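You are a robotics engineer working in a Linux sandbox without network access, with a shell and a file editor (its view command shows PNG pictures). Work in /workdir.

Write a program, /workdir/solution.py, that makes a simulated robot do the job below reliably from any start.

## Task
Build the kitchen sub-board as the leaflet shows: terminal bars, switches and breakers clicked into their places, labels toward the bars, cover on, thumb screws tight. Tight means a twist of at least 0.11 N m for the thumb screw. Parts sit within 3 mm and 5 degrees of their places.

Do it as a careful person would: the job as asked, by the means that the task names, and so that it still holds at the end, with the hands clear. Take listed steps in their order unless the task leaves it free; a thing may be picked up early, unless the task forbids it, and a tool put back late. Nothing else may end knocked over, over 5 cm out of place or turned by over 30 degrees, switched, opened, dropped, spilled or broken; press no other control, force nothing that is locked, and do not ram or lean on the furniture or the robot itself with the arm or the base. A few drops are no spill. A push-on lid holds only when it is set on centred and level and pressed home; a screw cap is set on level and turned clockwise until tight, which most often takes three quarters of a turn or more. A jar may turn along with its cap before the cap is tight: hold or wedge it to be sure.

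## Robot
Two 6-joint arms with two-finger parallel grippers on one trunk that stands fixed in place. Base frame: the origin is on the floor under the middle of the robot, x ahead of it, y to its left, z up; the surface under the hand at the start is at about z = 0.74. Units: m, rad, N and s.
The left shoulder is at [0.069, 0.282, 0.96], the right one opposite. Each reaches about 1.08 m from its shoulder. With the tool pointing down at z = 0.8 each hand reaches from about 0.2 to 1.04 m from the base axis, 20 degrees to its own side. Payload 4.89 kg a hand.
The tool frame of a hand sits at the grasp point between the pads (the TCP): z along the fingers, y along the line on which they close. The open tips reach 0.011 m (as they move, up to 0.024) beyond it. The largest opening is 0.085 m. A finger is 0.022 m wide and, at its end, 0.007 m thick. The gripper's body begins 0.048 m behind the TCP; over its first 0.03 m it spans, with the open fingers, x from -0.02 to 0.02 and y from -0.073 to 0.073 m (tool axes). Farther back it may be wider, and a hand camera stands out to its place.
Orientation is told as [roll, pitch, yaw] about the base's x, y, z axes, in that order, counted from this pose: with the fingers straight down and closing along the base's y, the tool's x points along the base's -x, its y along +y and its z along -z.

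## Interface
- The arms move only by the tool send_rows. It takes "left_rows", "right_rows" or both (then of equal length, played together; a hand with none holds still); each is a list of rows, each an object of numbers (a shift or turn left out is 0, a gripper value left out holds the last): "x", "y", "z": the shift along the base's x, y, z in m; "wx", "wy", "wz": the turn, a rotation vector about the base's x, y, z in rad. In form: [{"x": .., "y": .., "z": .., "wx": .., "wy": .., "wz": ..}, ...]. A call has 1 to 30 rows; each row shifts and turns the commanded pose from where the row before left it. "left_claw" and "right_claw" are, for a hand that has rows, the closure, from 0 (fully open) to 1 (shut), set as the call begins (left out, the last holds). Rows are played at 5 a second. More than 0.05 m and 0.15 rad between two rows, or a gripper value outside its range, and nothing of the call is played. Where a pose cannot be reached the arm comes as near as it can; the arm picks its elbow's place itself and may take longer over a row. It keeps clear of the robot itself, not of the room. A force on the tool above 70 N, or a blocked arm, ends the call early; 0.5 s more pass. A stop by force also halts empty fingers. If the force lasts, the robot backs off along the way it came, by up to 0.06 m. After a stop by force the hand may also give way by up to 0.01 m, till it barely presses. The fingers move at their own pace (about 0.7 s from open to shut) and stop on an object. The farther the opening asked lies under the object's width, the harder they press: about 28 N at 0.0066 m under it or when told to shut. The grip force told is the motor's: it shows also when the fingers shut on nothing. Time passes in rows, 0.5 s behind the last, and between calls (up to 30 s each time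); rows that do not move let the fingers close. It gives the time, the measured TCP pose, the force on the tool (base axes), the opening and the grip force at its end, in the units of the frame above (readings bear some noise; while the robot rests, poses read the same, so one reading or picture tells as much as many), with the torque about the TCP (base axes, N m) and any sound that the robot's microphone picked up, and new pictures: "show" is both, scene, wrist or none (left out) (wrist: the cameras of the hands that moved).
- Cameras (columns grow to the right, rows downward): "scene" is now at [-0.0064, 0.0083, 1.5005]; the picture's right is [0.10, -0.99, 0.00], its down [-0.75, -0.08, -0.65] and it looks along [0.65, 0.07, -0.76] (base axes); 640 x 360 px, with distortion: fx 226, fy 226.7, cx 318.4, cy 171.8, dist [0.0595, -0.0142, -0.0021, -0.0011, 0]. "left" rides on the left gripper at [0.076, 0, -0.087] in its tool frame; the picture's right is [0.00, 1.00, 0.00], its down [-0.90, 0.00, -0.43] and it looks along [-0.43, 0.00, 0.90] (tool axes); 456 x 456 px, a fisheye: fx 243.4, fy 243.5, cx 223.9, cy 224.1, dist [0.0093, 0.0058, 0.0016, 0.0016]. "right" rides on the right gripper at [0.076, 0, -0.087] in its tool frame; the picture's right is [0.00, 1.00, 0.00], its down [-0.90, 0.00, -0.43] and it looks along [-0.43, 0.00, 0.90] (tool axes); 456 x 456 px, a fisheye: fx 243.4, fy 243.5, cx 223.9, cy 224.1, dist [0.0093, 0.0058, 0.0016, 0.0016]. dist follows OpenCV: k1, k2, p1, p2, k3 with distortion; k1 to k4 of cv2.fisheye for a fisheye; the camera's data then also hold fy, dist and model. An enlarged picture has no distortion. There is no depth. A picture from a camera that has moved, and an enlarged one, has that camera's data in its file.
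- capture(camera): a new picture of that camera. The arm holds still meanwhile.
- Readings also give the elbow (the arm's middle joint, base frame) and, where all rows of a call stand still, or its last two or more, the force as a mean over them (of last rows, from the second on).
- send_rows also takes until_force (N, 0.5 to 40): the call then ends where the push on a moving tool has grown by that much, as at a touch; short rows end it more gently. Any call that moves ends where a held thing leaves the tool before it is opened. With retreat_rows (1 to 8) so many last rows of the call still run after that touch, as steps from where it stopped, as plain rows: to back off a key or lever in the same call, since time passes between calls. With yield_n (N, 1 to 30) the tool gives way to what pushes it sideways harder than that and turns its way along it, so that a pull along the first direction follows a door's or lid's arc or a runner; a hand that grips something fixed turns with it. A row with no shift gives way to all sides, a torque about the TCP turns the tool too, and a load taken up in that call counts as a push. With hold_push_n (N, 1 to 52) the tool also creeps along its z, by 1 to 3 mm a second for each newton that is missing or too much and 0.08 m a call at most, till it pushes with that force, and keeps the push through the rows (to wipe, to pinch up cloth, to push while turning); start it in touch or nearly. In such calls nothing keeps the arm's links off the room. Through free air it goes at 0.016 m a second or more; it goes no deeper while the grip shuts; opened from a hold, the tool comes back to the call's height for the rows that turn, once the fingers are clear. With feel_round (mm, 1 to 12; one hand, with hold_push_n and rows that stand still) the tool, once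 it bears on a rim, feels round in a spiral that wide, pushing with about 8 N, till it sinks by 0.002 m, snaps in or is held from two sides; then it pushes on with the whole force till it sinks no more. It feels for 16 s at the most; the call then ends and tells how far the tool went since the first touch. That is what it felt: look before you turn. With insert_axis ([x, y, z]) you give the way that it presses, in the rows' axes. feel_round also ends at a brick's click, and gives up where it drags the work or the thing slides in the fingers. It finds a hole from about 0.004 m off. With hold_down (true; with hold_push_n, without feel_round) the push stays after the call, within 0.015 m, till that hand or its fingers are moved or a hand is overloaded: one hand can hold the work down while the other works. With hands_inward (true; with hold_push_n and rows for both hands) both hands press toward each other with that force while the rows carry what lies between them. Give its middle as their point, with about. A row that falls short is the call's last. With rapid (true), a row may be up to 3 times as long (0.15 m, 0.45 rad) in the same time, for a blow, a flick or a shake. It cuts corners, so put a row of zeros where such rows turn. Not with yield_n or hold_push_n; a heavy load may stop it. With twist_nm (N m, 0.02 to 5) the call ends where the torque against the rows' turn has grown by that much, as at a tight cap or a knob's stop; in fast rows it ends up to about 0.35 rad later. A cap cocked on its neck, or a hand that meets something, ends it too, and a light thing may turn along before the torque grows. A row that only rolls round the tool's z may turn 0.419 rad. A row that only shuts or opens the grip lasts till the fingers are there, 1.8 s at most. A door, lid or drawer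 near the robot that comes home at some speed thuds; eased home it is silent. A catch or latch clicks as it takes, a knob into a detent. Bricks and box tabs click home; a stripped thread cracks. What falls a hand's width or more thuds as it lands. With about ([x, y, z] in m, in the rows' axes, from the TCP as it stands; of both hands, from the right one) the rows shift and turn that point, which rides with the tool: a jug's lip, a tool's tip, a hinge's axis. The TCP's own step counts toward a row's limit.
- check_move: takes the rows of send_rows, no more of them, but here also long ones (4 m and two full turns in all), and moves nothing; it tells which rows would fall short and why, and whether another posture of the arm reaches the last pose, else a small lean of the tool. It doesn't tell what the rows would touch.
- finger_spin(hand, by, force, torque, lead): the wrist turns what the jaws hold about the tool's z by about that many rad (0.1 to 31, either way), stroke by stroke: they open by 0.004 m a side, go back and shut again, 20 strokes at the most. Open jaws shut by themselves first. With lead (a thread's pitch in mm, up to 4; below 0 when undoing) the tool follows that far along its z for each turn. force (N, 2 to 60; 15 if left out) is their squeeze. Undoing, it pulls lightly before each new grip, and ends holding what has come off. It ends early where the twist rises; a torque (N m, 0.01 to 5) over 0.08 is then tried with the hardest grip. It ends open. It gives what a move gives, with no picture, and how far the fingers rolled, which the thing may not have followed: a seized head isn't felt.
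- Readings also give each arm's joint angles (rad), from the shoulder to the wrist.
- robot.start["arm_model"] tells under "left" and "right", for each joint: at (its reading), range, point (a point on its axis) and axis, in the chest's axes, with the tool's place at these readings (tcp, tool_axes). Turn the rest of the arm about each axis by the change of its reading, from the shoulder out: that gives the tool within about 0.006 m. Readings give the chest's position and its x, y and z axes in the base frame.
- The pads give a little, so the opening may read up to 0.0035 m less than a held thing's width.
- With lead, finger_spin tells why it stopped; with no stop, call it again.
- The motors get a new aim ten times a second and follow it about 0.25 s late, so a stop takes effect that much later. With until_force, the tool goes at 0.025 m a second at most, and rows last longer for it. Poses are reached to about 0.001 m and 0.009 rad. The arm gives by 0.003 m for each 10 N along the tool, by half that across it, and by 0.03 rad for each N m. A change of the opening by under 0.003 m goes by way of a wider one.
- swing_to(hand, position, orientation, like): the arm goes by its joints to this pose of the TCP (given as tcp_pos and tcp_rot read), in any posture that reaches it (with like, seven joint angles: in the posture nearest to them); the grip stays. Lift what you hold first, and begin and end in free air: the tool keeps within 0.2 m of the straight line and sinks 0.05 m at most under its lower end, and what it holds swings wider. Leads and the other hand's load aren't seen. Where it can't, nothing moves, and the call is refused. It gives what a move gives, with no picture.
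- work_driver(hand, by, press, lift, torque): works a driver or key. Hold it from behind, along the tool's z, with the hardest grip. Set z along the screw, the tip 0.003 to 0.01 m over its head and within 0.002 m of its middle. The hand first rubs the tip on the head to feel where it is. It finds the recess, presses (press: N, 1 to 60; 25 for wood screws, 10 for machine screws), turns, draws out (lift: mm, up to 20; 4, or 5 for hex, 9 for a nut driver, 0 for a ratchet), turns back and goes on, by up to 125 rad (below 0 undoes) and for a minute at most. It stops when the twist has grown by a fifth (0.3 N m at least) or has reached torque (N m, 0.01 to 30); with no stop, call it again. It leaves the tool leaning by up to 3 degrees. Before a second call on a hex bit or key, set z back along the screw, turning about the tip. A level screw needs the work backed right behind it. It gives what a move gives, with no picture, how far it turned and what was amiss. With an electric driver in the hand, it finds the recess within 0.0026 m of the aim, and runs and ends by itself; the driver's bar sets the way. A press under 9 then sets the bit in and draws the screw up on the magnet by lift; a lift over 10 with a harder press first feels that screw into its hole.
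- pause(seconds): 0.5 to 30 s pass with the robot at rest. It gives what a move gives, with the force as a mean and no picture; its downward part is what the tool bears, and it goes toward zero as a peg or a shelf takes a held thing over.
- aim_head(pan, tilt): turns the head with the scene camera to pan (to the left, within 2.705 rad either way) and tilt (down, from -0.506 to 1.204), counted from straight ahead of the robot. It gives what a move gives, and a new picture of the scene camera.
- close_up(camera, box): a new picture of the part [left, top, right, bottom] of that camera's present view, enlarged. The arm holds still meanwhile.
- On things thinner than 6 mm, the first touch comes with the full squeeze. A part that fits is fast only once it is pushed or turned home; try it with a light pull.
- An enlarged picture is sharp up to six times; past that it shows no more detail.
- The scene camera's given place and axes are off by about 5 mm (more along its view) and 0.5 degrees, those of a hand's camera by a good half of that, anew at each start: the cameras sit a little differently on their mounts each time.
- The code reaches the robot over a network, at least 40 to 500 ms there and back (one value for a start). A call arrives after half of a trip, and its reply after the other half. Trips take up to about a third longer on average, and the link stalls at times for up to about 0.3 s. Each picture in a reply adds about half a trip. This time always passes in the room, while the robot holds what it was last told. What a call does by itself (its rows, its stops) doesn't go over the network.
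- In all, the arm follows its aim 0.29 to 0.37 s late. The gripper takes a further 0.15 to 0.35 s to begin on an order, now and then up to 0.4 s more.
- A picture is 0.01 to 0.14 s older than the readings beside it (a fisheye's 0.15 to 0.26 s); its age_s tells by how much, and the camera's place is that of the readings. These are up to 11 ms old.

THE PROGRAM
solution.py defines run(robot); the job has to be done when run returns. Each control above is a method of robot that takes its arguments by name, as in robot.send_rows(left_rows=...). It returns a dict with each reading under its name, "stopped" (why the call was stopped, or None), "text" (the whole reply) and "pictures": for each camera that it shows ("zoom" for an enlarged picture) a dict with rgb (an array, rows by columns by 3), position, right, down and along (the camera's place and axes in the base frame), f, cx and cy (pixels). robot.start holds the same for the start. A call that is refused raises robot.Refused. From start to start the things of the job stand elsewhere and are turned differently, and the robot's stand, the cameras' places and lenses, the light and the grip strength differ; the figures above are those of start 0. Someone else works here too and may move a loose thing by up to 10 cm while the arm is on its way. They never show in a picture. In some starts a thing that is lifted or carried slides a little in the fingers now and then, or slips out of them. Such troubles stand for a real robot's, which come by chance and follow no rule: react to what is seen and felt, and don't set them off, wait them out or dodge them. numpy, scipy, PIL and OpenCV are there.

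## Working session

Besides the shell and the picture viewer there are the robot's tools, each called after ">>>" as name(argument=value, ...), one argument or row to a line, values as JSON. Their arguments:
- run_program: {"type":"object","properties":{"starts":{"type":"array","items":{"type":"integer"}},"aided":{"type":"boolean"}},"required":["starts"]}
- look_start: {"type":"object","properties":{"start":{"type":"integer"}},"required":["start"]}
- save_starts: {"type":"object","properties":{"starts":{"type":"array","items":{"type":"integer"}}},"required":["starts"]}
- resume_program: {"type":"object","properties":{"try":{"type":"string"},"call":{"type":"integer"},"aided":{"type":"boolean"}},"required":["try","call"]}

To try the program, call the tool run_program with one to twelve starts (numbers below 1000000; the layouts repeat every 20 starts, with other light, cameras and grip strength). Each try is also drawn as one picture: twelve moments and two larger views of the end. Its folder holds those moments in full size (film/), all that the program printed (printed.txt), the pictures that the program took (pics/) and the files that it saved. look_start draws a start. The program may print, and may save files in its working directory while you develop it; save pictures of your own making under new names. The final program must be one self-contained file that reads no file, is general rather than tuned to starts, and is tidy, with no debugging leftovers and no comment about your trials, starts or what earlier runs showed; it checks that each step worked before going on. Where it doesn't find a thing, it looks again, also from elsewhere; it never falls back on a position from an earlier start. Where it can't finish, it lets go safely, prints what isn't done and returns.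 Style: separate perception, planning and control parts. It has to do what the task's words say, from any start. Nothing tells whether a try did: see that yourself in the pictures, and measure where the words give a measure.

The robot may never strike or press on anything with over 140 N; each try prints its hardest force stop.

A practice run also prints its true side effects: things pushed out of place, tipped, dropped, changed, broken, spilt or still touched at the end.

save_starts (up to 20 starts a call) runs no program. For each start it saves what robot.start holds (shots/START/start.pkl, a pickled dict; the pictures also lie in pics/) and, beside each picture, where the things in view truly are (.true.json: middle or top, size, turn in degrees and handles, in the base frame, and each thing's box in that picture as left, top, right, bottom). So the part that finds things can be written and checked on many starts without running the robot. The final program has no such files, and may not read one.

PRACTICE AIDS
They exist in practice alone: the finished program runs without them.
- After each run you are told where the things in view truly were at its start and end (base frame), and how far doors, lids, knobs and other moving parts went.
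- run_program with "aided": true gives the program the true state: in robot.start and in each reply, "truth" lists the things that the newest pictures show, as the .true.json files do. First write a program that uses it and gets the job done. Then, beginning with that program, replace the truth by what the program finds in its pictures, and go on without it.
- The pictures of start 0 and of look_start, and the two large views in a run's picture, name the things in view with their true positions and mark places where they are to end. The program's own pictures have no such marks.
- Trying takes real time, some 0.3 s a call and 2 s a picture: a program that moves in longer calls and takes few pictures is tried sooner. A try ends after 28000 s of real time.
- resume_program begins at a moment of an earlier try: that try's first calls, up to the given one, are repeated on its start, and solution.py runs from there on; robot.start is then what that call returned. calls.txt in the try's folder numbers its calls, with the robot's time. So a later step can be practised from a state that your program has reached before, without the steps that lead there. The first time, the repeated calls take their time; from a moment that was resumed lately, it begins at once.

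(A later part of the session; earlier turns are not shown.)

```bash
cd /workdir && cat dev/log.py tools/data.py tools/build.py tools/tsearch.py tools/show.py
```

```text
import pickle, time, traceback, os
LOG = dict(views=[], truth={}, t=0.0, n=0, job=None, cpu=time.process_time())
def say(*a):
    with open('log.txt', 'a') as f:
        print('%3d %5.0f' % (LOG['n'], LOG['t']), *a, file=f)
def r1(v, k=1e3, n=1): return '[' + ' '.join('%.*f' % (n, x * k) for x in np.ravel(v)) + ']'
TRUE = {'back box': 'sub-board back box', 'cover': 'sub-board cover', 'main switch': 'red main switch', 'trip switch': 'grey trip switch', 'hob breaker': 'purple hob breaker', 'oven breaker': 'orange oven breaker', 'socket breaker': 'teal socket breaker', 'light breaker': 'yellow light breaker', 'first thumb screw': 'thumb screw', 'second thumb screw': 'thumb screw'}
def versus(name, shape, pose):
    if pose is None: return 'None'
    m = apply(pose, shape.middle); yaw = np.degrees(np.arctan2(pose[1, 0], pose[0, 0])); tilt = np.degrees(np.arccos(np.clip(pose[2, 2], -1, 1)))
    s = '%s y%.1f t%.1f' % (r1(m), yaw, tilt)
    ts = LOG['truth'].get(TRUE.get(name, name))
    if ts:
        t = min(ts, key=lambda t: np.linalg.norm(m - t['centre']))
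        s += ' | true d%s y%.0f t%.0f' % (r1(m - t['centre']), t['yaw'], t['tilt'])
    return s
class Spy:
    def __init__(self, robot):
        self._r = robot; self.start = robot.start; self.Refused = robot.Refused; self._truth(robot.start)
    def _truth(self, o):
        t = o.get('truth') or []; t = t if isinstance(t, list) else t.get('things', [])
        if t:
            LOG['truth'] = {}
            for k in t:
                if 'size' in k: LOG['truth'].setdefault(k['name'], []).append(k)
    def __getattr__(self, name):
        f = getattr(self._r, name)
        def call(**k):
            o = f(**k); LOG['n'] += 1; LOG['t'] = o.get('t', LOG['t']); self._truth(o)
            if name in ('send_rows', 'finger_spin'):
                h = k.get('hand') or ('left' if 'left_rows' in k else 'right')
                opts = {a: (round(b, 2) if isinstance(b, float) else b) for a, b in k.items() if not a.endswith('rows') and a != 'hand'}
                if opts or o.get('stopped') or o.get('heard') or LOG.get('all'):
                    say('   ', h[0], len(k.get(h + '_rows', [])), opts, r1(o[h + '_tcp_pos']), 'F', r1(o[h + '_force'], 1, 0), 'Tz %.2f' % o[h + '_wrist_torque'][2], 'w%.1f' % (o[h + '_opening'] * 1e3), 'g%.0f' % o[h + '_gripper_force'], str(o.get('stopped') or '')[:70], o.get('heard') or '')
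            return o
        return call
def wrap(owner, name, after=None, before=None):
    get = (lambda: owner[name]) if isinstance(owner, dict) else (lambda: getattr(owner, name))
    f = get()
    def g(*a, **k):
        if before: before(*a, **k)
        t0 = time.process_time()
        try: r = f(*a, **k)
        except Setback as e:
            if not getattr(e, 'said', 0): say('!!', name, e); e.said = 1
            raise
        if after: after(r, time.process_time() - t0, *a, **k)
        return r
    if isinstance(owner, dict): owner[name] = g
    else: setattr(owner, name, g)
def name_of(shape):
    s = LOG['job'].scene
    return next((t.name for t in [s.box, *s.parts, *s.stands, *s.boards, s.block] if t.shape is shape), '?')
def fit_text(f, shape): return 'e%.2f c%.2f s%.1f %s' % (f.edges, f.colours, f.seen, versus(name_of(shape), shape, f.pose))
def keep_view(v, dt, who, *a):
    job = LOG['job']; s = job.scene; v.number = len(LOG['views'])
    hand = getattr(who, 'name', 'scene')
    if hand != 'scene':
        d = step_between(who.pose, v.stated @ inv(who.mount))
        if np.linalg.norm(d[:3]) > 0.0006: say('  drift', r1(d))
    LOG['views'].append(dict(n=LOG['n'], hand=hand, png=cv2.imencode('.png', v.rgb.astype(np.uint8))[1], stated=v.stated, f=v.f, centre=v.centre, tool=getattr(who, 'pose', None), opening=getattr(who, 'opening', None),
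        load=getattr(getattr(who, 'load', None), 'name', None), before={t.name: t.pose for t in s.known()}, fitted=[p.name for p in s.fitted], truth=LOG['truth'], fits=[]))
def said_fit(f, dt, sights, shape, *a):
    ns = [s.view.number for s in sights]
    for n in ns: LOG['views'][n]['fits'].append((name_of(shape), f.pose, f.edges, f.colours))
    say('  see', name_of(shape)[:9], 'v%s' % (ns[0] if len(ns) == 1 else len(ns) * '*'), fit_text(f, shape))
def said_plan(p, dt, scene, part, *a):
    t = part.pose @ p.tool
    say('  plan', p.arm.name, 'seat' if p.to_seat else 'DOWN at ' + r1(p.target[:3, 3], n=0), 'w%.0f/%.0f' % (p.width * 1e3, p.opening * 1e3), 'tcp', r1(p.tool[:3, 3], n=0), 'z', r1(p.tool[:3, 2], 1, 2), 'lean %.2f/%.2f' % (lean(t), lean(p.target @ p.tool)), 'roll %.1f/%.1f' % (p.arm.roll(t), p.arm.roll(p.target @ p.tool)), '%.0fs' % dt)
G = globals()
wrap(Hand, 'look', keep_view); wrap(Head, 'look', keep_view)
wrap(G, 'follow_up', said_fit); wrap(G, 'plan_transfer', said_plan); wrap(G, 'route')
wrap(Scene, 'best_fit_at', lambda f, dt, s, th, *a: say('  spot', th.name[:9], fit_text(f, th.shape), '%.0fs' % dt))
wrap(Scene, 'search_block', lambda f, dt, s, *a: say('  block', fit_text(f, s.block.shape)))
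wrap(Scene, 'calibrate', lambda ok, dt, s, cam, vs: say('  cal', ok, len(vs), r1(step_between(frame(), cam.correction)), versus('back box', s.box.shape, s.box.pose)))
wrap(Scene, 'track_held', lambda ok, dt, s, part, v, tool: say('  held', ok, r1(step_between(part._before, part.pose)[:3] @ tool[:3, :3]), r1(step_between(part._before, part.pose)[3:] @ tool[:3, :3], n=0)), lambda s, part, v, tool: setattr(part, '_before', part.pose))
wrap(Scene, 'confirm', lambda ok, dt, s, part, v: say('  confirm', ok, r1(step_between(part.seat, inv(s.box.pose) @ part.pose))))
wrap(Job, 'push_home', lambda ok, dt, j, hand, goal, *a: say('  push', ok, r1(step_between(goal, hand.pose))))
for n in ('pick', 'insert', 'set_down', 'recover', 'find', 'check_load', 'tighten'):
    if hasattr(Job, n): wrap(Job, n, before=(lambda n: lambda *a, **k: say(' ', n.upper()))(n) if n in ('set_down', 'recover', 'find', 'tighten') else None)
def save_state(job, tag):
    s = job.scene
    state = dict(poses={t.name: t.pose for t in [s.box, *s.parts, *s.stands, *s.boards, s.block]}, fitted=[p.name for p in s.fitted], table_z=s.table_z, cams={n: (h.camera.correction, h.camera.table) for n, h in job.hands.items()}, head=job.head.camera.table, mounts={n: h.mount for n, h in job.hands.items()})
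    LOG.setdefault('states', {})[LOG['n']] = (tag, state)
wrap(Job, 'persist', before=lambda j, what, *a: (say('==', what), save_state(j, what)))
_init = Job.__init__
def _job_init(self, robot):
    LOG['job'] = self; _init(self, robot)
    if 'RESUME' in G:
        st = pickle.loads(bytes.fromhex(RESUME)); s = self.scene; s.table_z = st['table_z']
        for t in [s.box, *s.parts, *s.stands, *s.boards, s.block]: t.pose = None if st['poses'][t.name] is None else np.array(st['poses'][t.name])
        for p in s.parts:
            if p.name in st['fitted']: s.join(p)
        for n, h in self.hands.items(): h.camera.correction, h.camera.table = map(np.array, st['cams'][n])
        self.take_stock = lambda: None
Job.__init__ = _job_init
_run = run
def run(robot):
    try: _run(Spy(robot))
    except Exception:
        say(traceback.format_exc()); print('crash')
    finally:
        save_state(LOG['job'], 'end'); say('cpu %.0f' % (time.process_time() - LOG['cpu']))
        pickle.dump({k: v for k, v in LOG.items() if k != 'job'}, open('log.pkl', 'wb'))
import sys,glob,pickle,time
sys.path.insert(0,'/workdir/tools')
import core
from core import *
np.set_printoptions(precision=2,suppress=True,linewidth=170)
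NAMES={'sub-board back box':'back box','sub-board cover':'cover','red main switch':'main switch','grey trip switch':'trip switch','purple hob breaker':'hob breaker','orange oven breaker':'oven breaker','teal socket breaker':'socket breaker','yellow light breaker':'light breaker','sub-board leaflet':'leaflet stand'}
def load(d):
    log,truth,start=pickle.load(open(d+'/log.pkl','rb'))
    cams={k:Camera() for k in('left','right','scene')}; views=[]
    for l in log:
        h=l['hand']; parts=[]
        if h!='scene':
            r=l['read']; parts=[(hand_shape(0.085),frame(Rotation.from_euler('xyz',r[h+'_tcp_rot']).as_matrix(),r[h+'_tcp_pos'])@DOWN)]
        views.append(View(l['pic'],cams[h],parts))
    for c in cams.values(): c.balance([v for v in views if v.camera is c],0.74)
    import os
    if os.path.exists(d+'/cal.pkl'):
        for h,c in pickle.load(open(d+'/cal.pkl','rb')).items(): cams[h].correction=c
    T={}
    for t in truth:
        n=NAMES.get(t['name'],t['name'])
        if n=='thumb screw':
            n='first thumb screw' if 'first thumb screw' not in T or np.linalg.norm(np.subtract(T['first thumb screw']['centre'],t['centre']))<0.015 else 'second thumb screw'
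        if n=='sub-board parts board': n='first board' if t['size'][2]>0.02 else 'second board'; t=dict(t,centre=[*t['centre'][:2],0.7445])
        T[n]=t
    if 'first board' in T:
        t=T['first board']; T['block']=dict(t,centre=apply(shift(*t['centre'][:2],0.74)@turn(Z*np.radians(t['yaw'])),screw_block().shape.middle))
    return views,cams,T
def everything(s): return [s.box,*s.stands,*s.boards,s.block,*s.parts]
def true_pose(th,t):
    R=turn(Z*np.radians(t['yaw']))
    return shift(*(np.array(t['centre'])-apply(R,th.shape.middle)))@R
def draw(view,things,img=None,col=(0,255,0),k=2):
    if img is None: img=cv2.resize(np.clip(view.rgb,0,255).astype(np.uint8),None,fx=k,fy=k,interpolation=cv2.INTER_CUBIC)
    for th in things:
        if th.pose is None: continue
        o=Outline(Sight(view,[t for t in things if t is not th and t.pose is not None and 'board' not in t.name]),th.shape,th.pose)
        for p,pl in zip(view.project(apply(th.pose,o.points)),o.plain):
            x,y=np.round((p+0.5)*k-0.5).astype(int)
            if 0<=y<img.shape[0] and 0<=x<img.shape[1]: img[y,x]=col if pl else (255,0,255)
    return img
def labels(view,things,step=2):
    g=np.dstack(np.meshgrid(*(np.arange(0,n,step) for n in view.size))); D=np.full(g.shape[:2],np.inf); L=np.full(g.shape[:2],'table',object)
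    for shape,pose,ok in [(s,p,False) for s,p in view.robot_parts]+things:
        c=view.project(apply(pose,shape.corners)); m=((g>=c.min(0))&(g<=c.max(0))).all(2)
        if not m.any(): continue
        d,p=view.cast(shape,pose,g[m])[:2]; near=d<D[m]; idx=tuple(i[near] for i in np.nonzero(m))
        D[idx]=d[near]; L[idx]=shape.colours[p[near]] if ok else 'x'
    return L
class Run:
    def __init__(self,tag):
        self.d=tag if '/' in str(tag) else sorted(glob.glob('/workdir/runs/*_start%s'%tag))[-1]
        self.L=pickle.load(open(self.d+'/log.pkl','rb')); self.V=self.L['views']; self.end=self.L['states'][max(self.L['states'])][1]
        self.cams={h:Camera(*c) for h,c in self.end['cams'].items()}; self.cams['scene']=Camera(table=self.end['head'])
    def view(self,i):
        r=self.V[i]; S=r['stated']
        pic=dict(rgb=cv2.imdecode(r['png'],1),right=S[:3,0],down=S[:3,1],along=S[:3,2],position=S[:3,3],f=r['f'],cx=r['centre'][0]-PIXEL_OFFSET[0],cy=r['centre'][1]-PIXEL_OFFSET[1])
        return View(pic,self.cams[r['hand']],[] if r['tool'] is None else [(hand_shape(r['opening']),r['tool'])])
    def scene(self,i,after=True):
        r=self.V[i]; s=Scene(); s.table_z=self.end['table_z']; P=dict(r['before'])
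        if after: P.update({n:p for n,p,*_ in r['fits']})
        for t in everything(s): t.pose=P.get(t.name)
        for p in s.parts:
            if p.name in r['fitted']: s.join(p)
        return s
    def truth(self,i): return {NAMES.get(k,k):v for k,v in self.V[i]['truth'].items()}
    def show(self,idx,k=1,cols=4,overlay=True):
        ims=[]
        for i in idx:
            v=self.view(i); s=self.scene(i); im=draw(v,[t for t in s.known() if 'stand' not in t.name] if overlay else [],k=k); im=cv2.resize(im,(456*k,456*k)) if im.shape[:2]!=(456*k,456*k) else im
            cv2.putText(im,str(i),(4,16),0,0.5,(255,255,0),1); ims.append(im)
        cols=min(cols,len(ims)); ims+=[ims[0]*0]*(-len(ims)%cols)
        cv2.imwrite('/workdir/view/a.png',np.vstack([np.hstack(ims[j:j+cols]) for j in range(0,len(ims),cols)])[...,::-1])
import glob,sys
"""build.py [dev files...] : joins src/*.py (and dev/<name>.py) into solution.py"""
parts=[open(f).read().strip('\n') for f in sorted(glob.glob('/workdir/src/*.py'))]
core='\n\n\n'.join(parts)+'\n'
open('/workdir/tools/core.py','w').write(core)
extra=''.join('\n\n'+open(f'/workdir/dev/{n}.py').read() for n in sys.argv[1:] if n!='-')
if '-' not in sys.argv: open('/workdir/solution.py','w').write(core+extra)
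compile(core+extra,'solution.py','exec')
from data import *
def report(th,fit,T,dt):
    t=T.get(th.name); pose=fit.pose
    for k in('screw','board'):
        if th.name.endswith(k) and pose is not None: t=min((T[n] for n in T if n.endswith(k)),key=lambda t:np.linalg.norm(t['centre']-pose[:3,3]))
    s='%-12s e%.2f c%.2f s%.1f %2.0fs'%(th.name[:12],fit.edges,fit.colours,fit.seen,dt); bad=pose is None
    if pose is not None:
        m=apply(pose,th.shape.middle); yaw=np.degrees(np.arctan2(pose[1,0],pose[0,0])); tilt=np.degrees(np.arccos(np.clip(pose[2,2],-1,1)))
        if t:
            p=360/th.symmetry; dy=(yaw-t['yaw']+p/2)%p-p/2; d=(m-t['centre'])*1000
            s+=' d %s yaw %+.0f tilt %.0f/%d'%(np.round(d).astype(int),dy,tilt,t['tilt'])
            bad=np.linalg.norm(d)>(20 if 'stand' in th.name else 6) or (abs(dy)>6 and th.symmetry<3 and t['tilt']<45) or abs(tilt-t['tilt'])>15
        else: s+=' at %s yaw %.0f'%(np.round(m,3).tolist(),yaw)
    return s,bad
def go(d,verbose):
    views,cams,T=load(d); s=Scene(); out=[]; t00=time.time()
    P=pickle.load(open(d+'/stand.pkl','rb')); T['other stand']=dict(centre=apply(P,s.stands[1].shape.middle),yaw=0,tilt=0)
    wrist=views[:8]
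    def show(th,fit,t0):
        line,bad=report(th,fit,T,time.time()-t0)
        if verbose or bad or fit.weight<0.45: out.append(('!' if bad else ' ')+line)
        return bad
    def find(th,vs,**k):
        t0=time.time(); show(th,s.search(th,vs,**k),t0)
    s.measure_table(wrist); cs={h:c.correction for h,c in cams.items()}
    for c in cams.values(): c.correction=frame()
    find(s.box,wrist,rough=True)
    for st in s.stands: find(st,views,rough=True)
    for h in cs: cams[h].correction=cs[h]
    s.box.pose=true_pose(s.box,T['back box'])
    s.track(s.box,wrist)
    for th in sorted(s.parts,key=lambda p:p.colour in('slate','dark')):
        t0=time.time()
        for fit in s.candidates(th,wrist):
            if not show(th,fit,t0) or min(np.linalg.norm(apply(fit.pose,th.shape.middle)-T[n]['centre']) for n in T if n[-9:]==th.name[-9:] and ('screw' in n or n==th.name))<0.02: th.pose=fit.pose; break
        else: out.append('!! '+th.name)
    for th in s.boards: find(th,wrist)
    t0=time.time(); show(s.block,s.search_block(wrist),t0)
    print('== %s %.0fs y%.2f..%.2f'%(d[-3:],time.time()-t00,*s.area[:,1]),*out,sep='\n  ',flush=True)
    pickle.dump({t.name:t.pose for t in everything(s)},open(d+'/found.pkl','wb'))
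    return s,views
if __name__=='__main__':
    for a in sys.argv[2:]:
        s,views=go(glob.glob('/workdir/runs/0*_start'+a)[0],sys.argv[1]=='v')
    if sys.argv[1]=='v':
        ims=[draw(v,everything(s),k=1) for v in views]
        r1=np.hstack([ims[i] for i in(1,7,0,6)]); r2=np.hstack([ims[i] for i in(3,5,2,4)])
        cv2.imwrite('/workdir/view/a.png',np.vstack([r1,r2])[...,::-1])
from data import *
a=sys.argv[1:]; k=2 if 'big' in a else 1; ov='raw' not in a; a=[x for x in a if x not in('big','raw')]
Run(a[0]).show([int(x) for x in a[1:]],k,2 if k==2 else 4,ov)
```

```bash
cd /workdir && tail -3 runs/012_start131/log.txt | cut -c1-200; sed -n 1,200p runs/012_start131/log.txt | cut -c1-150 | grep -v "spot" | head -90; cat tools/s1.txt tools/s2.txt; cat dev/arm1.py; ls runs/012_start131 runs/013*
```

```text
<run_path>.Unfinished: fitting the oven breaker

657  1872 cpu 1104
 23    37 == calibrating the left camera
 27    77   drift [-0.6 0.5 0.2 -1.0 1.3 0.8]
 31    86   drift [0.3 -0.5 0.3 -0.5 -0.3 0.1]
 33    92   drift [-0.5 -0.8 -0.1 -0.5 -0.3 0.8]
 33    92   cal True 5 [3.1 0.1 -3.3 -2.1 -2.7 0.7] [579.6 -30.1 775.2] y-90.2 t0.0 | true d[-0.4 -0.1 0.2] y-90 t0
 33    92 == calibrating the right camera
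 38   112   drift [-0.1 -0.6 -0.1 -0.9 -0.3 -1.5]
 44   126   cal True 5 [-1.9 0.7 1.1 -6.2 12.0 0.1] [580.9 -31.3 774.7] y-89.9 t0.0 | true d[0.9 -1.3 -0.3] y-90 t0
 47   145   see blue term v******* e0.68 c0.60 s1.0 [916.4 213.0 753.5] y117.0 t0.9 | true d[-0.6 0.0 1.5] y-63 t0
 49   157   see green ter v******* e0.59 c0.62 s1.0 [845.5 226.0 753.3] y31.3 t0.8 | true d[-0.5 -0.0 1.3] y-148 t0
 51   190   see cover v****** e0.67 c0.67 s1.0 [566.8 274.4 776.3] y-90.0 t0.3 | true d[-0.2 -0.6 0.3] y-90 t0
 53   220   see second th v****** e0.60 c0.74 s1.0 [662.9 123.1 752.5] y26.7 t5.7 | true d[0.9 -0.9 -1.5] y1 t0
 53   220   block e0.59 c0.78 s1.0 [715.6 333.9 755.5] y-90.6 t0.2
 53   220 == fitting the blue terminal bar
 53   220   plan left seat w14/28 tcp [6 -0 30] z [-0.26 0.00 -0.97] lean 0.25/0.26 roll -1.1/-1.2 8s
 54   248     l 3 {'left_claw': 0.67} [564.1 126.1 1087.9] F [-0 -1 -0] Tz 0.06 w28.3 g0  
 56   252   drift [0.1 -0.7 0.2 0.4 -0.8 -0.5]
 56   252   see blue term v24 e0.98 c0.60 s1.0 [916.8 213.1 753.3] y116.5 t0.9 | true d[-0.2 0.1 1.3] y-63 t0
 58   254   see blue term v25 e0.95 c0.62 s1.0 [916.5 213.0 753.1] y116.5 t0.5 | true d[-0.5 0.0 1.1] y-63 t0
 60   257     l 8 {'until_force': 4} [914.5 217.6 770.6] F [1 -0 -1] Tz 0.02 w28.3 g0  
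 61   260     l 3 {'left_claw': 1.0} [914.5 217.5 770.5] F [-0 0 0] Tz 0.03 w14.1 g29  
 64   265   see blue term v26 e0.87 c0.59 s0.9 [633.0 10.7 875.2] y89.8 t0.4 | true d[0.0 -0.3 0.2] y-90 t0
 64   265   held True [-0.3 -0.0 0.1] [1 4 2]
 64   265   see back box v26 e0.72 c0.77 s0.9 [579.9 -30.2 775.1] y-90.1 t0.0 | true d[-0.1 -0.2 0.1] y-90 t0
 66   270     l 18 {'until_force': 4} [636.4 17.2 854.9] F [-1 0 1] Tz 0.03 w0.1 g22 stopped in row 10 (left hand): the held thing left the tool; the 
 66   270 !! insert it slipped out of the fingers
 66   270   RECOVER
 84   302   see back box v**** e0.59 c0.71 s1.0 [580.9 -31.8 774.5] y-89.8 t0.1 | true d[0.9 -1.8 -0.5] y-90 t0
 84   302   see blue term v**** e0.28 c0.32 s1.0 [618.6 9.0 826.9] y92.9 t5.3 | true d[-16.4 -3.0 48.9] y-90 t0
 84   302   see green ter v****** e0.54 c0.57 s1.0 [845.9 226.0 753.2] y31.8 t0.7 | true d[-0.1 -0.0 1.2] y-148 t0
 84   302   see main swit v**** e0.82 c0.67 s1.0 [723.7 -422.7 784.9] y-108.7 t0.8 | true d[1.7 -1.7 -2.1] y-109 t0
 84   302   see trip swit v**** e0.76 c0.70 s1.0 [554.3 -221.9 784.6] y104.5 t0.1 | true d[1.3 -1.9 -2.4] y104 t0
 84   302   see hob break v**** e0.79 c0.77 s1.0 [556.3 -336.8 784.4] y-90.1 t0.8 | true d[1.3 -1.8 -2.6] y-90 t0
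 84   302   see oven brea v**** e0.75 c0.68 s1.0 [696.5 -274.8 784.6] y-89.9 t0.6 | true d[1.5 -1.8 -2.4] y-90 t0
 84   302   see socket br v**** e0.76 c0.66 s1.0 [556.1 -399.0 784.3] y-90.3 t0.9 | true d[1.1 -2.0 -2.7] y-90 t0
 84   302   see light bre v**** e0.75 c0.65 s1.0 [696.6 -336.8 784.5] y-89.8 t0.6 | true d[1.6 -1.8 -2.5] y-90 t0
 84   302   see cover v***** e0.71 c0.65 s1.0 [566.9 274.5 776.5] y-90.2 t0.9 | true d[-0.1 -0.5 0.5] y-90 t0
 84   302   see first thu v**** e0.65 c0.67 s1.0 [717.6 417.7 753.9] y32.0 t2.8 | true d[-0.4 -1.3 -0.1] y-127 t0
 84   302   see second th v***** e0.61 c0.66 s1.0 [662.8 123.3 752.7] y26.7 t5.7 | true d[0.8 -0.7 -1.3] y1 t0
 87   339   FIND
117   428   drift [0.5 0.3 -0.1 0.9 0.2 0.0]
124   441   drift [-0.1 0.5 -0.3 -1.1 -0.5 -0.6]
133   518   see blue term v********** e0.35 c0.50 s1.0 [630.2 12.2 771.2] y81.3 t156.4 | true d[-4.8 0.2 -6.8] y-90 t0
133   518   plan left DOWN at [707 8 746] w60/74 tcp [0 18 3] z [0.00 -0.87 0.50] lean 0.75/0.52 roll 0.2/0.4 8s
134   546     l 3 {'left_claw': 0.13} [536.7 11.4 1088.3] F [0 0 -1] Tz 0.00 w73.4 g0  
136   550   see blue term v57 e0.68 c0.28 s1.0 [638.3 11.7 786.1] y93.3 t167.1 | true d[3.3 -0.3 8.1] y-90 t0
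136   550   plan left DOWN at [726 19 746] w60/74 tcp [-0 -18 -3] z [0.00 0.71 0.71] lean 0.61/0.79 roll 0.5/1.1 10s
138   566   see blue term v58 e0.69 c0.75 s1.0 [629.4 12.1 778.8] y86.5 t129.2 | true d[-5.6 0.1 0.8] y-90 t0
138   566   plan left DOWN at [707 8 746] w60/74 tcp [0 18 4] z [0.00 -0.97 0.26] lean 0.43/0.26 roll 0.3/0.4 6s
140   577   see blue term v59 e0.49 c0.32 s1.0 [637.5 13.7 783.0] y90.1 t121.0 | true d[2.5 1.7 5.0] y-90 t0
140   577   FIND
152   651   see blue term v**** e0.42 c0.61 s1.0 [634.0 11.8 762.5] y86.2 t159.2 | true d[-1.0 -0.2 -15.5] y-90 t0
152   651 !! plan_transfer there is no way to grasp it
152   651   RECOVER
158   690   drift [0.4 -0.6 0.1 0.9 -0.7 -0.5]
169   712   see back box v**** e0.54 c0.70 s0.9 [581.1 -31.7 774.4] y-89.9 t0.0 | true d[1.1 -1.7 -0.6] y-90 t0
169   712   see blue term v**** e0.35 c0.50 s1.0 [636.2 11.0 760.6] y88.4 t151.0 | true d[1.2 -1.0 -17.4] y-90 t0
169   712   see green ter v****** e0.58 c0.60 s1.0 [845.2 225.7 753.7] y31.8 t1.9 | true d[-0.8 -0.3 1.7] y-148 t0
169   712   see main swit v**** e0.80 c0.67 s1.0 [723.6 -422.2 784.7] y-108.8 t0.8 | true d[1.6 -1.2 -2.3] y-109 t0
169   712   see trip swit v**** e0.73 c0.70 s1.0 [554.2 -221.5 785.2] y104.3 t0.3 | true d[1.2 -1.5 -1.8] y104 t0
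169   712   see hob break v**** e0.72 c0.75 s1.0 [556.2 -336.4 784.5] y-90.4 t0.6 | true d[1.2 -1.4 -2.5] y-90 t0
169   712   see oven brea v**** e0.73 c0.67 s1.0 [696.1 -274.5 784.7] y-90.0 t0.4 | true d[1.1 -1.5 -2.3] y-90 t0
169   712   see socket br v**** e0.73 c0.64 s1.0 [556.1 -398.6 783.1] y-90.9 t1.2 | true d[1.1 -1.6 -3.9] y-90 t0
169   712   see light bre v**** e0.73 c0.65 s1.0 [696.3 -336.5 784.3] y-90.1 t0.1 | true d[1.3 -1.5 -2.7] y-90 t0
169   712   see cover v***** e0.74 c0.69 s1.0 [567.0 274.5 776.7] y-90.1 t0.7 | true d[0.0 -0.5 0.7] y-90 t0
169   712   see first thu v**** e0.71 c0.73 s1.0 [717.7 417.5 753.8] y32.0 t3.0 | true d[-0.3 -1.5 -0.2] y-127 t0
169   712   see second th v***** e0.58 c0.65 s1.0 [662.8 123.2 752.6] y27.4 t3.8 | true d[0.8 -0.8 -1.4] y1 t0
169   712   FIND
210   873   see blue term v********** e0.52 c0.47 s1.0 [635.3 11.1 778.3] y-89.1 t1.6 | true d[0.3 -0.9 0.3] y-90 t0
210   873   plan left seat w14/28 tcp [0 0 31] z [0.00 0.00 -1.00] lean 0.17/0.00 roll -1.3/-1.1 5s
211   897     l 3 {'left_claw': 0.67} [537.9 11.0 1090.5] F [-0 -1 -0] Tz 0.00 w28.5 g0  
213   902   drift [-0.6 -0.5 0.0 1.0 -1.4 0.1]
213   902   see blue term v91 e0.76 c0.56 s1.0 [633.9 16.2 786.5] y-90.4 t9.8 | true d[-1.1 4.2 8.5] y-90 t0
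213   902   plan left seat w14/28 tcp [0 0 35] z [0.00 0.00 -1.00] lean 0.17/0.00 roll -1.1/-1.1 3s
215   908   drift [-0.1 -0.6 0.1 0.6 -0.4 0.1]
215   908   see blue term v92 e0.83 c0.54 s1.0 [634.3 15.5 787.2] y-90.7 t10.3 | true d[-0.7 3.5 9.2] y-90 t0
217   910   drift [-0.2 -1.0 -0.1 0.0 -1.4 -0.1]
217   910   see blue term v93 e0.75 c0.62 s1.0 [636.9 16.2 786.2] y-91.0 t5.8 | true d[1.9 4.2 8.2] y-90 t0
217   910   plan left seat w14/28 tcp [0 0 35] z [0.00 0.00 -1.00] lean 0.10/0.00 roll -1.1/-1.1 5s
219   918   drift [-0.3 -0.6 -0.0 0.0 -0.3 0.4]
219   918   see blue term v94 e0.90 c0.53 s1.0 [634.8 15.5 786.7] y-90.0 t6.4 | true d[-0.2 3.5 8.7] y-90 t0
221   920   drift [-0.2 -0.6 0.0 0.7 -0.2 1.1]
221   920   see blue term v95 e0.88 c0.61 s1.0 [635.1 15.4 785.5] y-90.1 t5.9 | true d[0.1 3.4 7.5] y-90 t0
224   924     l 6 {'until_force': 4} [635.6 13.6 808.7] F [0 0 1] Tz -0.02 w28.5 g0  
227   928     l 3 {'left_claw': 1.0} [635.6 12.5 807.9] F [-0 -1 -1] Tz -0.03 w13.4 g30  
230   931   drift [-0.2 -0.6 -0.2 0.6 -0.0 0.9]
230   931   see blue term v96 e0.90 c0.55 s0.9 [637.1 7.4 869.9] y-90.1 t5.6 | true d[0.1 -0.6 -0.1] y-90 t6
230   931   held True [-6.3 -0.2 7.0] [-8 -98 -1]
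230   931   see back box v96 e0.83 c0.75 s0.7 [579.7 -30.2 774.9] y-90.1 t0.0 | true d[-0.3 -0.2 -0.1] y-90 t0
232   938     l 17 {'until_force': 4} [633.3 13.9 815.6] F [0 0 1] Tz -0.01 w13.4 g30  
100 [-0.54 -0.92  1.37  0.   -0.87] [-0.29 -6.71]
101 [-0.11 -0.33  3.5   0.    0.81] [-0.45 -0.73]
103 [-0.73 -1.19  2.56  1.64  0.01] [2.76 1.56]
105 [-0.26 -0.37  1.2   0.04 -1.57] [1.9  2.05]
107 [ 0.   -1.15  1.06  1.29 -0.6 ] [2.75 1.35]
110 [-0.46 -0.34  1.19  0.   -0.19] [ 2.   -2.67]
111 [-1.65 -1.53  0.28  0.49  0.22] [-1.85  5.94]
113 [-0.3  -0.89  1.69  0.   -1.01] [ 4.35 -4.88]
114 [ 0.35 -0.13  1.28  0.   -1.08] [ 3.74 -2.61]
117 [-1.49 -1.3   1.15  0.32  0.16] [-3.57  1.38]
def run(robot):
    h=Hand(robot,'right'); cmd=h.pose.copy(); out=[]
    def go(tag,steps,**k):
        nonlocal cmd
        for s in steps: cmd=nudge(cmd,np.array(s,float))
        r=h._send(steps,**k); out.append('%-8s %5.1f %s'%(tag,r['t'],' '.join('%5.1f'%v for v in step_between(cmd,h.pose)*1e3)))
    z=[0]*6
    go('still',[z]); go('still',[z]*3)
    for i in range(2):
        go('far',[[0,-0.03,-0.02,0,0,0]]*5); go('still',[z]); go('still',[z]*3)
        go('back',[[0,0.03,0.02,0,0,0]]*5+[z]*2); go('still',[z])
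    for i in range(3):
        go('feel',[[0,0,-0.005,0,0,0]]*8,until_force=4); go('still',[z])
    for i in range(6): go('tiny',[[0.0005,0,0,0,0,0],z])
    for i in range(4): go('2mm',[[0,0.002,0,0,0,0],z])
    go('claw',[z]*3,opening=0.03); go('claw',[z]*1,opening=0.0); go('claw',[z]*1,opening=0.024)
    for i in range(4): go('roll',[[0,0,0,0,0,0.375*(-1)**i]]*4)
    open('log.txt','w').write('\n'.join(out))
runs/012_start131:
calls.txt
film
film.png
log.pkl
log.txt
pics
printed.txt
solution.py

runs/013_start131x:
calls.txt
film
film.png
log.txt
pics
printed.txt
solution.py
```

View /workdir/start0/pics/000_scene.png

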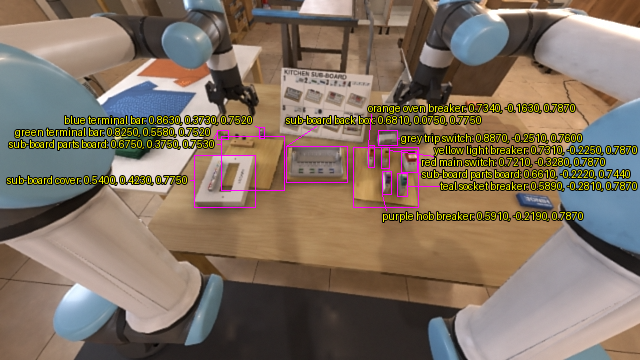

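```bash
cd /workdir && cat runs/013_start131x/log.txt | cut -c1-70; echo; awk '$1>=232 && $1<=345' runs/012_start131/log.txt | grep -v "spot\|drift\|\*\*\*" | cut -c1-140 | head -90
```

```text
still      1.6   0.1   0.2   0.0   0.0   0.0   0.0
still      3.0   0.0   0.1   0.0   0.0   0.0   0.0
far        4.7  -1.3  -0.1   0.0   4.0  -0.0  -0.0
still      5.6  -1.3   0.2   0.1   0.0   0.0   0.0
still      7.0  -1.3   0.2   0.1   0.0   0.0   0.0
back       9.1  -0.2   1.9  -1.1   0.0   0.0   0.0
still     10.0  -0.3   2.0  -1.1   0.0   0.0   0.0
far       11.7  -0.7   0.6   1.0   3.0  -0.0  -0.0
still     12.7  -0.6   0.8   1.0   0.0   0.0   0.0
still     14.0  -0.6   0.8   1.0   0.0   0.0   0.0
back      16.2   2.8  -0.9   3.0   0.0   0.0   0.0
still     17.1   2.8  -1.1   2.8   0.0   0.0   0.0
feel      19.4   1.3   1.0  -0.2   0.0   0.0   0.0
still     20.4   1.3   1.0  -0.2   0.0   0.0   0.0
feel      22.7   0.8   0.0  -0.6   0.0   0.0   0.0
still     23.6   0.7  -0.1  -0.8   0.0   0.0   0.0
feel      26.0  -0.1  -0.7  -0.8   0.0   0.0   0.0
still     26.9  -0.1  -0.7  -0.7   0.0   0.0   0.0
tiny      28.0   0.5  -0.9  -0.7   0.0   0.0   0.0
tiny      29.2  -0.1  -0.9  -0.8   0.0   0.0   0.0
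tiny      30.3   0.2  -0.5   0.2   0.0   0.0   0.0
tiny      31.4  -0.3  -0.5   0.2   0.0   0.0   0.0
tiny      32.6   0.5   0.2   0.4   0.0   0.0   0.0
tiny      33.7  -0.1   0.2   0.4   0.0   0.0   0.0
2mm       34.8   0.1   0.5   0.3   0.0   0.0   0.0
2mm       36.0   0.0   0.5   0.4   0.0   0.0   0.0
2mm       37.1   0.1  -0.6   0.5   0.0   0.0   0.0
2mm       38.2   0.1  -0.5   0.6   0.0   0.0   0.0
claw      40.4   0.1  -0.5   0.6   0.0   0.0   0.0
claw      42.1   0.1  -0.5   0.6   0.0   0.0   0.0
claw      43.4   0.1  -0.5   0.6   0.0   0.0   0.0
roll      45.0   1.2  -0.1   0.6   2.1   0.9   3.0
roll      46.5   0.1  -1.0   0.7  -0.0  -2.0   0.0
roll      48.1  -0.2  -0.2   1.2   4.1   1.7   1.0
roll      49.7  -0.3  -0.5   0.1  -0.0  -3.0   2.0

232   938     l 17 {'until_force': 4} [633.3 13.9 815.6] F [0 0 1] Tz -0.01 w13.4 g30  
234   939   see blue term v97 e0.94 c0.52 s0.9 [632.6 12.2 792.3] y-90.0 t0.2 | true d[-0.4 -0.8 0.3] y-90 t0
234   939   held True [-0.0 0.0 -0.3] [1 -0 -1]
234   939   see back box v97 e0.86 c0.65 s0.4 [579.7 -30.3 775.2] y-90.1 t0.0 | true d[-0.3 -0.3 0.2] y-90 t0
235   941     l 2 {'until_force': 4} [635.1 13.2 817.4] F [1 -0 -0] Tz -0.01 w13.4 g30  
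236   941   see blue term v98 e0.96 c0.50 s0.9 [634.6 11.6 788.0] y-90.1 t0.2 | true d[-0.4 -0.4 -0.0] y-90 t0
236   941   held True [-0.1 0.1 -0.1] [-1 -0 2]
236   941   see back box v98 e0.87 c0.64 s0.4 [579.6 -30.4 775.1] y-90.1 t0.0 | true d[-0.4 -0.4 0.1] y-90 t0
241   948     l 7 {'until_force': 12.0} [635.4 13.0 806.6] F [-0 1 1] Tz 0.02 w13.4 g30 stopped in row 7 (left hand): the force on the tool 
242   949     l 5 {'until_force': 3} [635.4 12.9 806.6] F [0 0 -1] Tz 0.01 w13.4 g30 stopped in row 4 (left hand): the force on the tool cha
242   949   push True [0.3 -0.3 0.7 3.3 3.0 -0.2]
243   951     l 3 {'left_claw': 0.78} [635.1 12.0 806.5] F [0 -0 0] Tz -0.02 w19.0 g0  
245   954     l 3 {'left_claw': 0.29} [637.0 11.4 828.7] F [-0 -0 0] Tz 0.02 w59.4 g0  
246   954   see back box v99 e0.87 c0.72 s0.4 [579.6 -30.3 775.0] y-90.1 t0.1 | true d[-0.4 -0.3 0.0] y-90 t0
246   954   see blue term v99 e0.93 c0.53 s1.0 [634.9 11.6 777.3] y-89.9 t0.5 | true d[-0.1 -0.4 0.3] y-90 t0
246   954   confirm True [-0.1 0.3 0.9 4.3 5.7 3.8]
246   954 == fitting the green terminal bar
246   954   plan left seat w60/74 tcp [0 0 28] z [0.00 0.00 -1.00] lean 0.03/0.00 roll -0.9/0.5 6s
247   963     l 3 {'left_claw': 0.13} [637.0 11.4 828.7] F [-0 -0 -0] Tz 0.00 w74.6 g0  
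249   967   see green ter v100 e0.75 c0.74 s1.0 [845.3 225.8 753.3] y31.0 t1.1 | true d[-0.7 -0.2 1.3] y-148 t0
251   968   see green ter v101 e0.94 c0.78 s1.0 [845.7 225.9 752.7] y31.1 t1.1 | true d[-0.3 -0.1 0.7] y-148 t0
255   974     l 5 {'until_force': 4} [846.3 226.4 768.5] F [-0 0 -0] Tz -0.02 w74.6 g0  
257   978     l 3 {'left_claw': 1.0} [846.1 225.4 767.5] F [-1 0 0] Tz -0.05 w60.2 g30  
260   984   see green ter v102 e0.83 c0.73 s1.0 [632.1 -74.9 873.9] y89.7 t1.0 | true d[0.1 0.1 -0.1] y-90 t1
260   984   held True [-0.1 -0.2 -0.2] [-1 13 0]
260   984   see back box v102 e0.75 c0.73 s0.7 [579.9 -29.9 775.5] y-90.2 t0.1 | true d[-0.1 0.1 0.5] y-90 t0
262   990     l 18 {'until_force': 4} [634.6 -70.5 804.1] F [0 0 -1] Tz 0.01 w60.2 g30  
264   992   see green ter v103 e0.83 c0.70 s1.0 [634.8 -70.7 795.4] y89.7 t0.3 | true d[0.8 -0.7 -0.6] y-90 t2
264   992   held True [-0.2 0.1 0.6] [-1 -2 0]
264   992   see back box v103 e0.70 c0.71 s0.5 [579.7 -29.8 775.5] y-90.2 t0.2 | true d[-0.3 0.2 0.5] y-90 t0
265   994     l 2 {'until_force': 4} [636.0 -71.9 802.4] F [0 1 -1] Tz 0.01 w60.2 g29  
266   994   see green ter v104 e0.87 c0.64 s1.0 [636.1 -72.3 787.4] y89.8 t0.9 | true d[1.1 -0.3 0.4] y-90 t2
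266   994   held True [0.4 -0.2 -0.3] [0 21 -1]
266   994   see back box v104 e0.61 c0.71 s0.6 [579.9 -29.8 775.2] y-90.2 t0.3 | true d[-0.1 0.2 0.2] y-90 t0
268   999     l 6 {'until_force': 12.0} [634.7 -72.2 791.3] F [2 0 1] Tz 0.02 w60.2 g30 stopped in row 6 (left hand): the force on the tool 
269  1000     l 5 {'until_force': 3} [634.8 -72.2 791.3] F [1 1 -0] Tz 0.05 w60.2 g30 stopped in row 3 (left hand): the force on the tool ch
269  1000   push True [0.3 -0.6 -0.3 -3.8 7.1 1.6]
270  1002     l 3 {'left_claw': 0.24} [634.7 -72.2 791.3] F [0 -0 0] Tz 0.01 w64.9 g0  
272  1004   see back box v105 e0.72 c0.69 s0.4 [579.8 -29.8 774.9] y-90.3 t0.0 | true d[-0.2 0.2 -0.1] y-90 t0
272  1004   see green ter v105 e0.89 c0.64 s1.0 [635.0 -72.3 776.8] y89.8 t0.5 | true d[-0.0 -0.3 -0.2] y-90 t0
272  1004   confirm True [0.2 0.3 0.7 5.0 -12.0 -3139.2]
272  1004 == fitting the main switch
272  1004   plan right seat w45/59 tcp [0 0 69] z [0.00 0.00 -1.00] lean 0.01/0.00 roll 1.5/1.0 2s
274  1015     r 3 {'right_claw': 0.31} [420.8 -642.5 1088.7] F [0 0 -0] Tz 0.03 w59.1 g0  
276  1019   see main swit v106 e0.95 c0.68 s1.0 [723.7 -421.6 784.0] y-109.0 t0.5 | true d[1.7 -0.6 -3.0] y-109 t0
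278  1021   see main swit v107 e0.97 c0.66 s1.0 [723.8 -421.8 783.6] y-108.7 t0.4 | true d[1.8 -0.8 -3.4] y-109 t0
279  1024     r 8 {'until_force': 4} [726.9 -421.9 815.5] F [-1 -0 -1] Tz -0.01 w59.1 g0  
280  1025 !! pick a finger met something on the way down
280  1025   RECOVER
299  1064   plan right seat w35/49 tcp [0 0 73] z [0.00 0.00 -1.00] lean 0.01/0.00 roll -0.1/-0.5 0s
300  1076     r 3 {'right_claw': 0.42} [580.8 -458.4 1092.8] F [-1 0 1] Tz 0.01 w49.4 g0  
302  1080   see main swit v116 e0.94 c0.69 s1.0 [721.9 -423.2 784.0] y-108.7 t0.5 | true d[-0.1 -2.2 -3.0] y-109 t0
304  1082   see main swit v117 e0.97 c0.68 s1.0 [721.3 -423.2 784.3] y-108.8 t0.5 | true d[-0.7 -2.2 -2.7] y-109 t0
308  1088     r 8 {'until_force': 4} [721.5 -423.6 819.1] F [-1 -0 -0] Tz 0.02 w49.4 g0  
313  1094     r 3 {'right_claw': 1.0} [721.2 -423.2 820.0] F [0 0 0] Tz -0.02 w35.3 g30  
316  1100   see main swit v118 e0.73 c0.70 s1.0 [566.9 19.7 903.1] y-89.4 t2.0 | true d[-0.1 -1.3 -3.9] y-90 t1
316  1100   held True [1.8 -0.3 0.9] [-22 32 -11]
316  1100   see back box v118 e0.71 c0.72 s0.7 [580.2 -31.9 774.3] y-89.9 t0.0 | true d[0.2 -1.9 -0.7] y-90 t0
318  1107     r 19 {'until_force': 4} [564.4 20.0 847.2] F [0 -0 -3] Tz 0.01 w35.3 g30  
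319  1107   see main swit v119 e0.79 c0.73 s1.0 [565.2 17.4 810.9] y-89.6 t0.7 | true d[0.2 -1.6 -3.1] y-91 t2
319  1107   held True [-0.6 -0.7 -0.2] [3 -9 -4]
319  1107   see back box v119 e0.70 c0.67 s0.6 [580.0 -31.9 773.4] y-90.0 t0.1 | true d[0.0 -1.9 -1.6] y-90 t0
323  1113     r 7 {'until_force': 20.0} [566.6 24.2 841.0] F [-0 -0 -2] Tz 0.00 w35.3 g30 stopped in row 7 (right hand): the force on the to
324  1114   push False [1.3 -0.3 10.5 2.1 3.2 -1.2]
325  1115     r 1 {'until_force': 4} [565.5 22.6 846.2] F [-0 0 -2] Tz -0.01 w35.3 g30  
326  1115   see main swit v120 e0.83 c0.76 s1.0 [565.4 20.2 810.4] y-89.9 t1.0 | true d[0.4 -1.8 -3.6] y-91 t1
326  1115   held True [0.9 -0.4 -0.6] [6 15 -3]
326  1115   see back box v120 e0.76 c0.65 s0.6 [580.0 -32.0 774.2] y-90.0 t0.1 | true d[0.0 -2.0 -0.8] y-90 t0
331  1123     r 7 {'until_force': 24.0} [565.6 24.6 834.7] F [-1 -1 -1] Tz 0.03 w35.3 g29 stopped in row 7 (right hand): the force on the to
332  1124     r 5 {'until_force': 3} [565.6 24.5 834.7] F [-0 -0 -3] Tz 0.07 w35.3 g29 stopped in row 4 (right hand): the force on the tool 
332  1124   push True [0.2 0.2 -1.8 0.2 4.7 2.0]
333  1126     r 3 {'right_claw': 0.53} [565.6 24.5 834.7] F [0 1 0] Tz -0.01 w39.9 g0  
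335  1129     r 3 {'right_claw': 0.29} [563.0 26.6 873.3] F [-0 0 0] Tz -0.01 w59.7 g0  
336  1129   see back box v121 e0.68 c0.72 s0.6 [580.4 -32.2 774.0] y-90.0 t0.0 | true d[0.4 -2.2 -1.0] y-90 t0
336  1129   see main swit v121 e0.89 c0.73 s1.0 [566.3 22.2 799.8] y-90.6 t0.4 | true d[0.3 -1.8 -2.2] y-91 t1
336  1129   confirm True [-0.1 0.1 -0.7 4.4 -5.7 -9.7]
336  1129 == fitting the trip switch
336  1129   plan right seat w45/59 tcp [0 0 69] z [0.00 0.00 -1.00] lean 0.01/0.00 roll -1.4/1.1 1s
338  1136   see trip swit v122 e0.86 c0.67 s1.0 [551.6 -221.4 784.1] y104.7 t0.4 | true d[-1.4 -1.4 -2.9] y104 t0
340  1138   see trip swit v123 e0.96 c0.68 s1.0 [551.4 -221.4 783.6] y104.6 t0.5 | true d[-1.6 -1.4 -3.4] y104 t0
342  1142     r 8 {'until_force': 4} [552.5 -221.7 814.3] F [1 0 1] Tz -0.01 w59.7 g0  
345  1146     r 3 {'right_claw': 1.0} [550.9 -221.1 815.1] F [-0 1 1] Tz -0.01 w44.8 g30  
```

```bash
cd /workdir/tools && export OMP_NUM_THREADS=1 OPENBLAS_NUM_THREADS=1 && python show.py 131 10 11 12 13 15 16 17 18 && cat t2.py
```

```text
from data import *
def go(d):
    views,cams,T=load(d); s=Scene()
    for th in everything(s): th.pose=true_pose(th,T[th.name]) if th.name in T else None
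    good=[th for th in [s.box,*s.parts,*s.boards] if th.pose is not None and T[th.name]['tilt']==0]
    grp=lambda th:0 if 'switch' in th.name else 1 if 'breaker' in th.name else 2 if 'bar' in th.name else 3 if 'cover' in th.name else 4 if 'screw' in th.name else -1
    tot=np.zeros(17); prior=np.diag(([(3*MM)**-2]*3+[0.006**-2]*3)*2+[(5*MM)**-2]*5); st0=[step_between(frame(),cams[h].correction) for h in('left','right')]; tot[:12]=np.ravel(st0)
    SS=[(sg,th) for th in good for sg in s.sights(views[:8],th) if sg.view.holds(th.middle,-30)]
    for width in(3.5,2.5,2,1.5,1.5,1,1,1):
        os=[(Outline(sg,th.shape,th.pose),th) for sg,th in SS]
        for o,th in os: o.match(th.pose,width)
        tr=np.concatenate([o.trust*o.plain for o,th in os])
        for _ in range(4):
            m=np.concatenate([o.misses(th.pose) for o,th in os]); rs=[]
            for o,th in os:
                q=o.rates(th.pose,th.pose[:3,3]); r=np.zeros((len(q),17)); k=6*(o.view.camera is cams['right']); r[:,k:k+6]=q[:,6:]
                if grp(th)>=0: r[:,12+grp(th)]=q[:,2]
                rs.append(r)
            r=np.concatenate(rs); w=r.T*(tr/(1+(m/(0.3*width))**2)**2/0.36); st=-np.linalg.solve(w@r+prior,w@m+prior@tot); tot+=st
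            for k,h in enumerate(('left','right')): cams[h].correction=cams[h].correction@nudge(frame(),st[6*k:6*k+6])
            for th in good:
                if grp(th)>=0: th.pose=shift(z=st[12+grp(th)])@th.pose
    print(d[-3:],tot[12:]*1e3,tot[[2,8]]*1e3,flush=True)
for a in sys.argv[1:]: go(glob.glob('/workdir/runs/0*_start'+a)[0])
```

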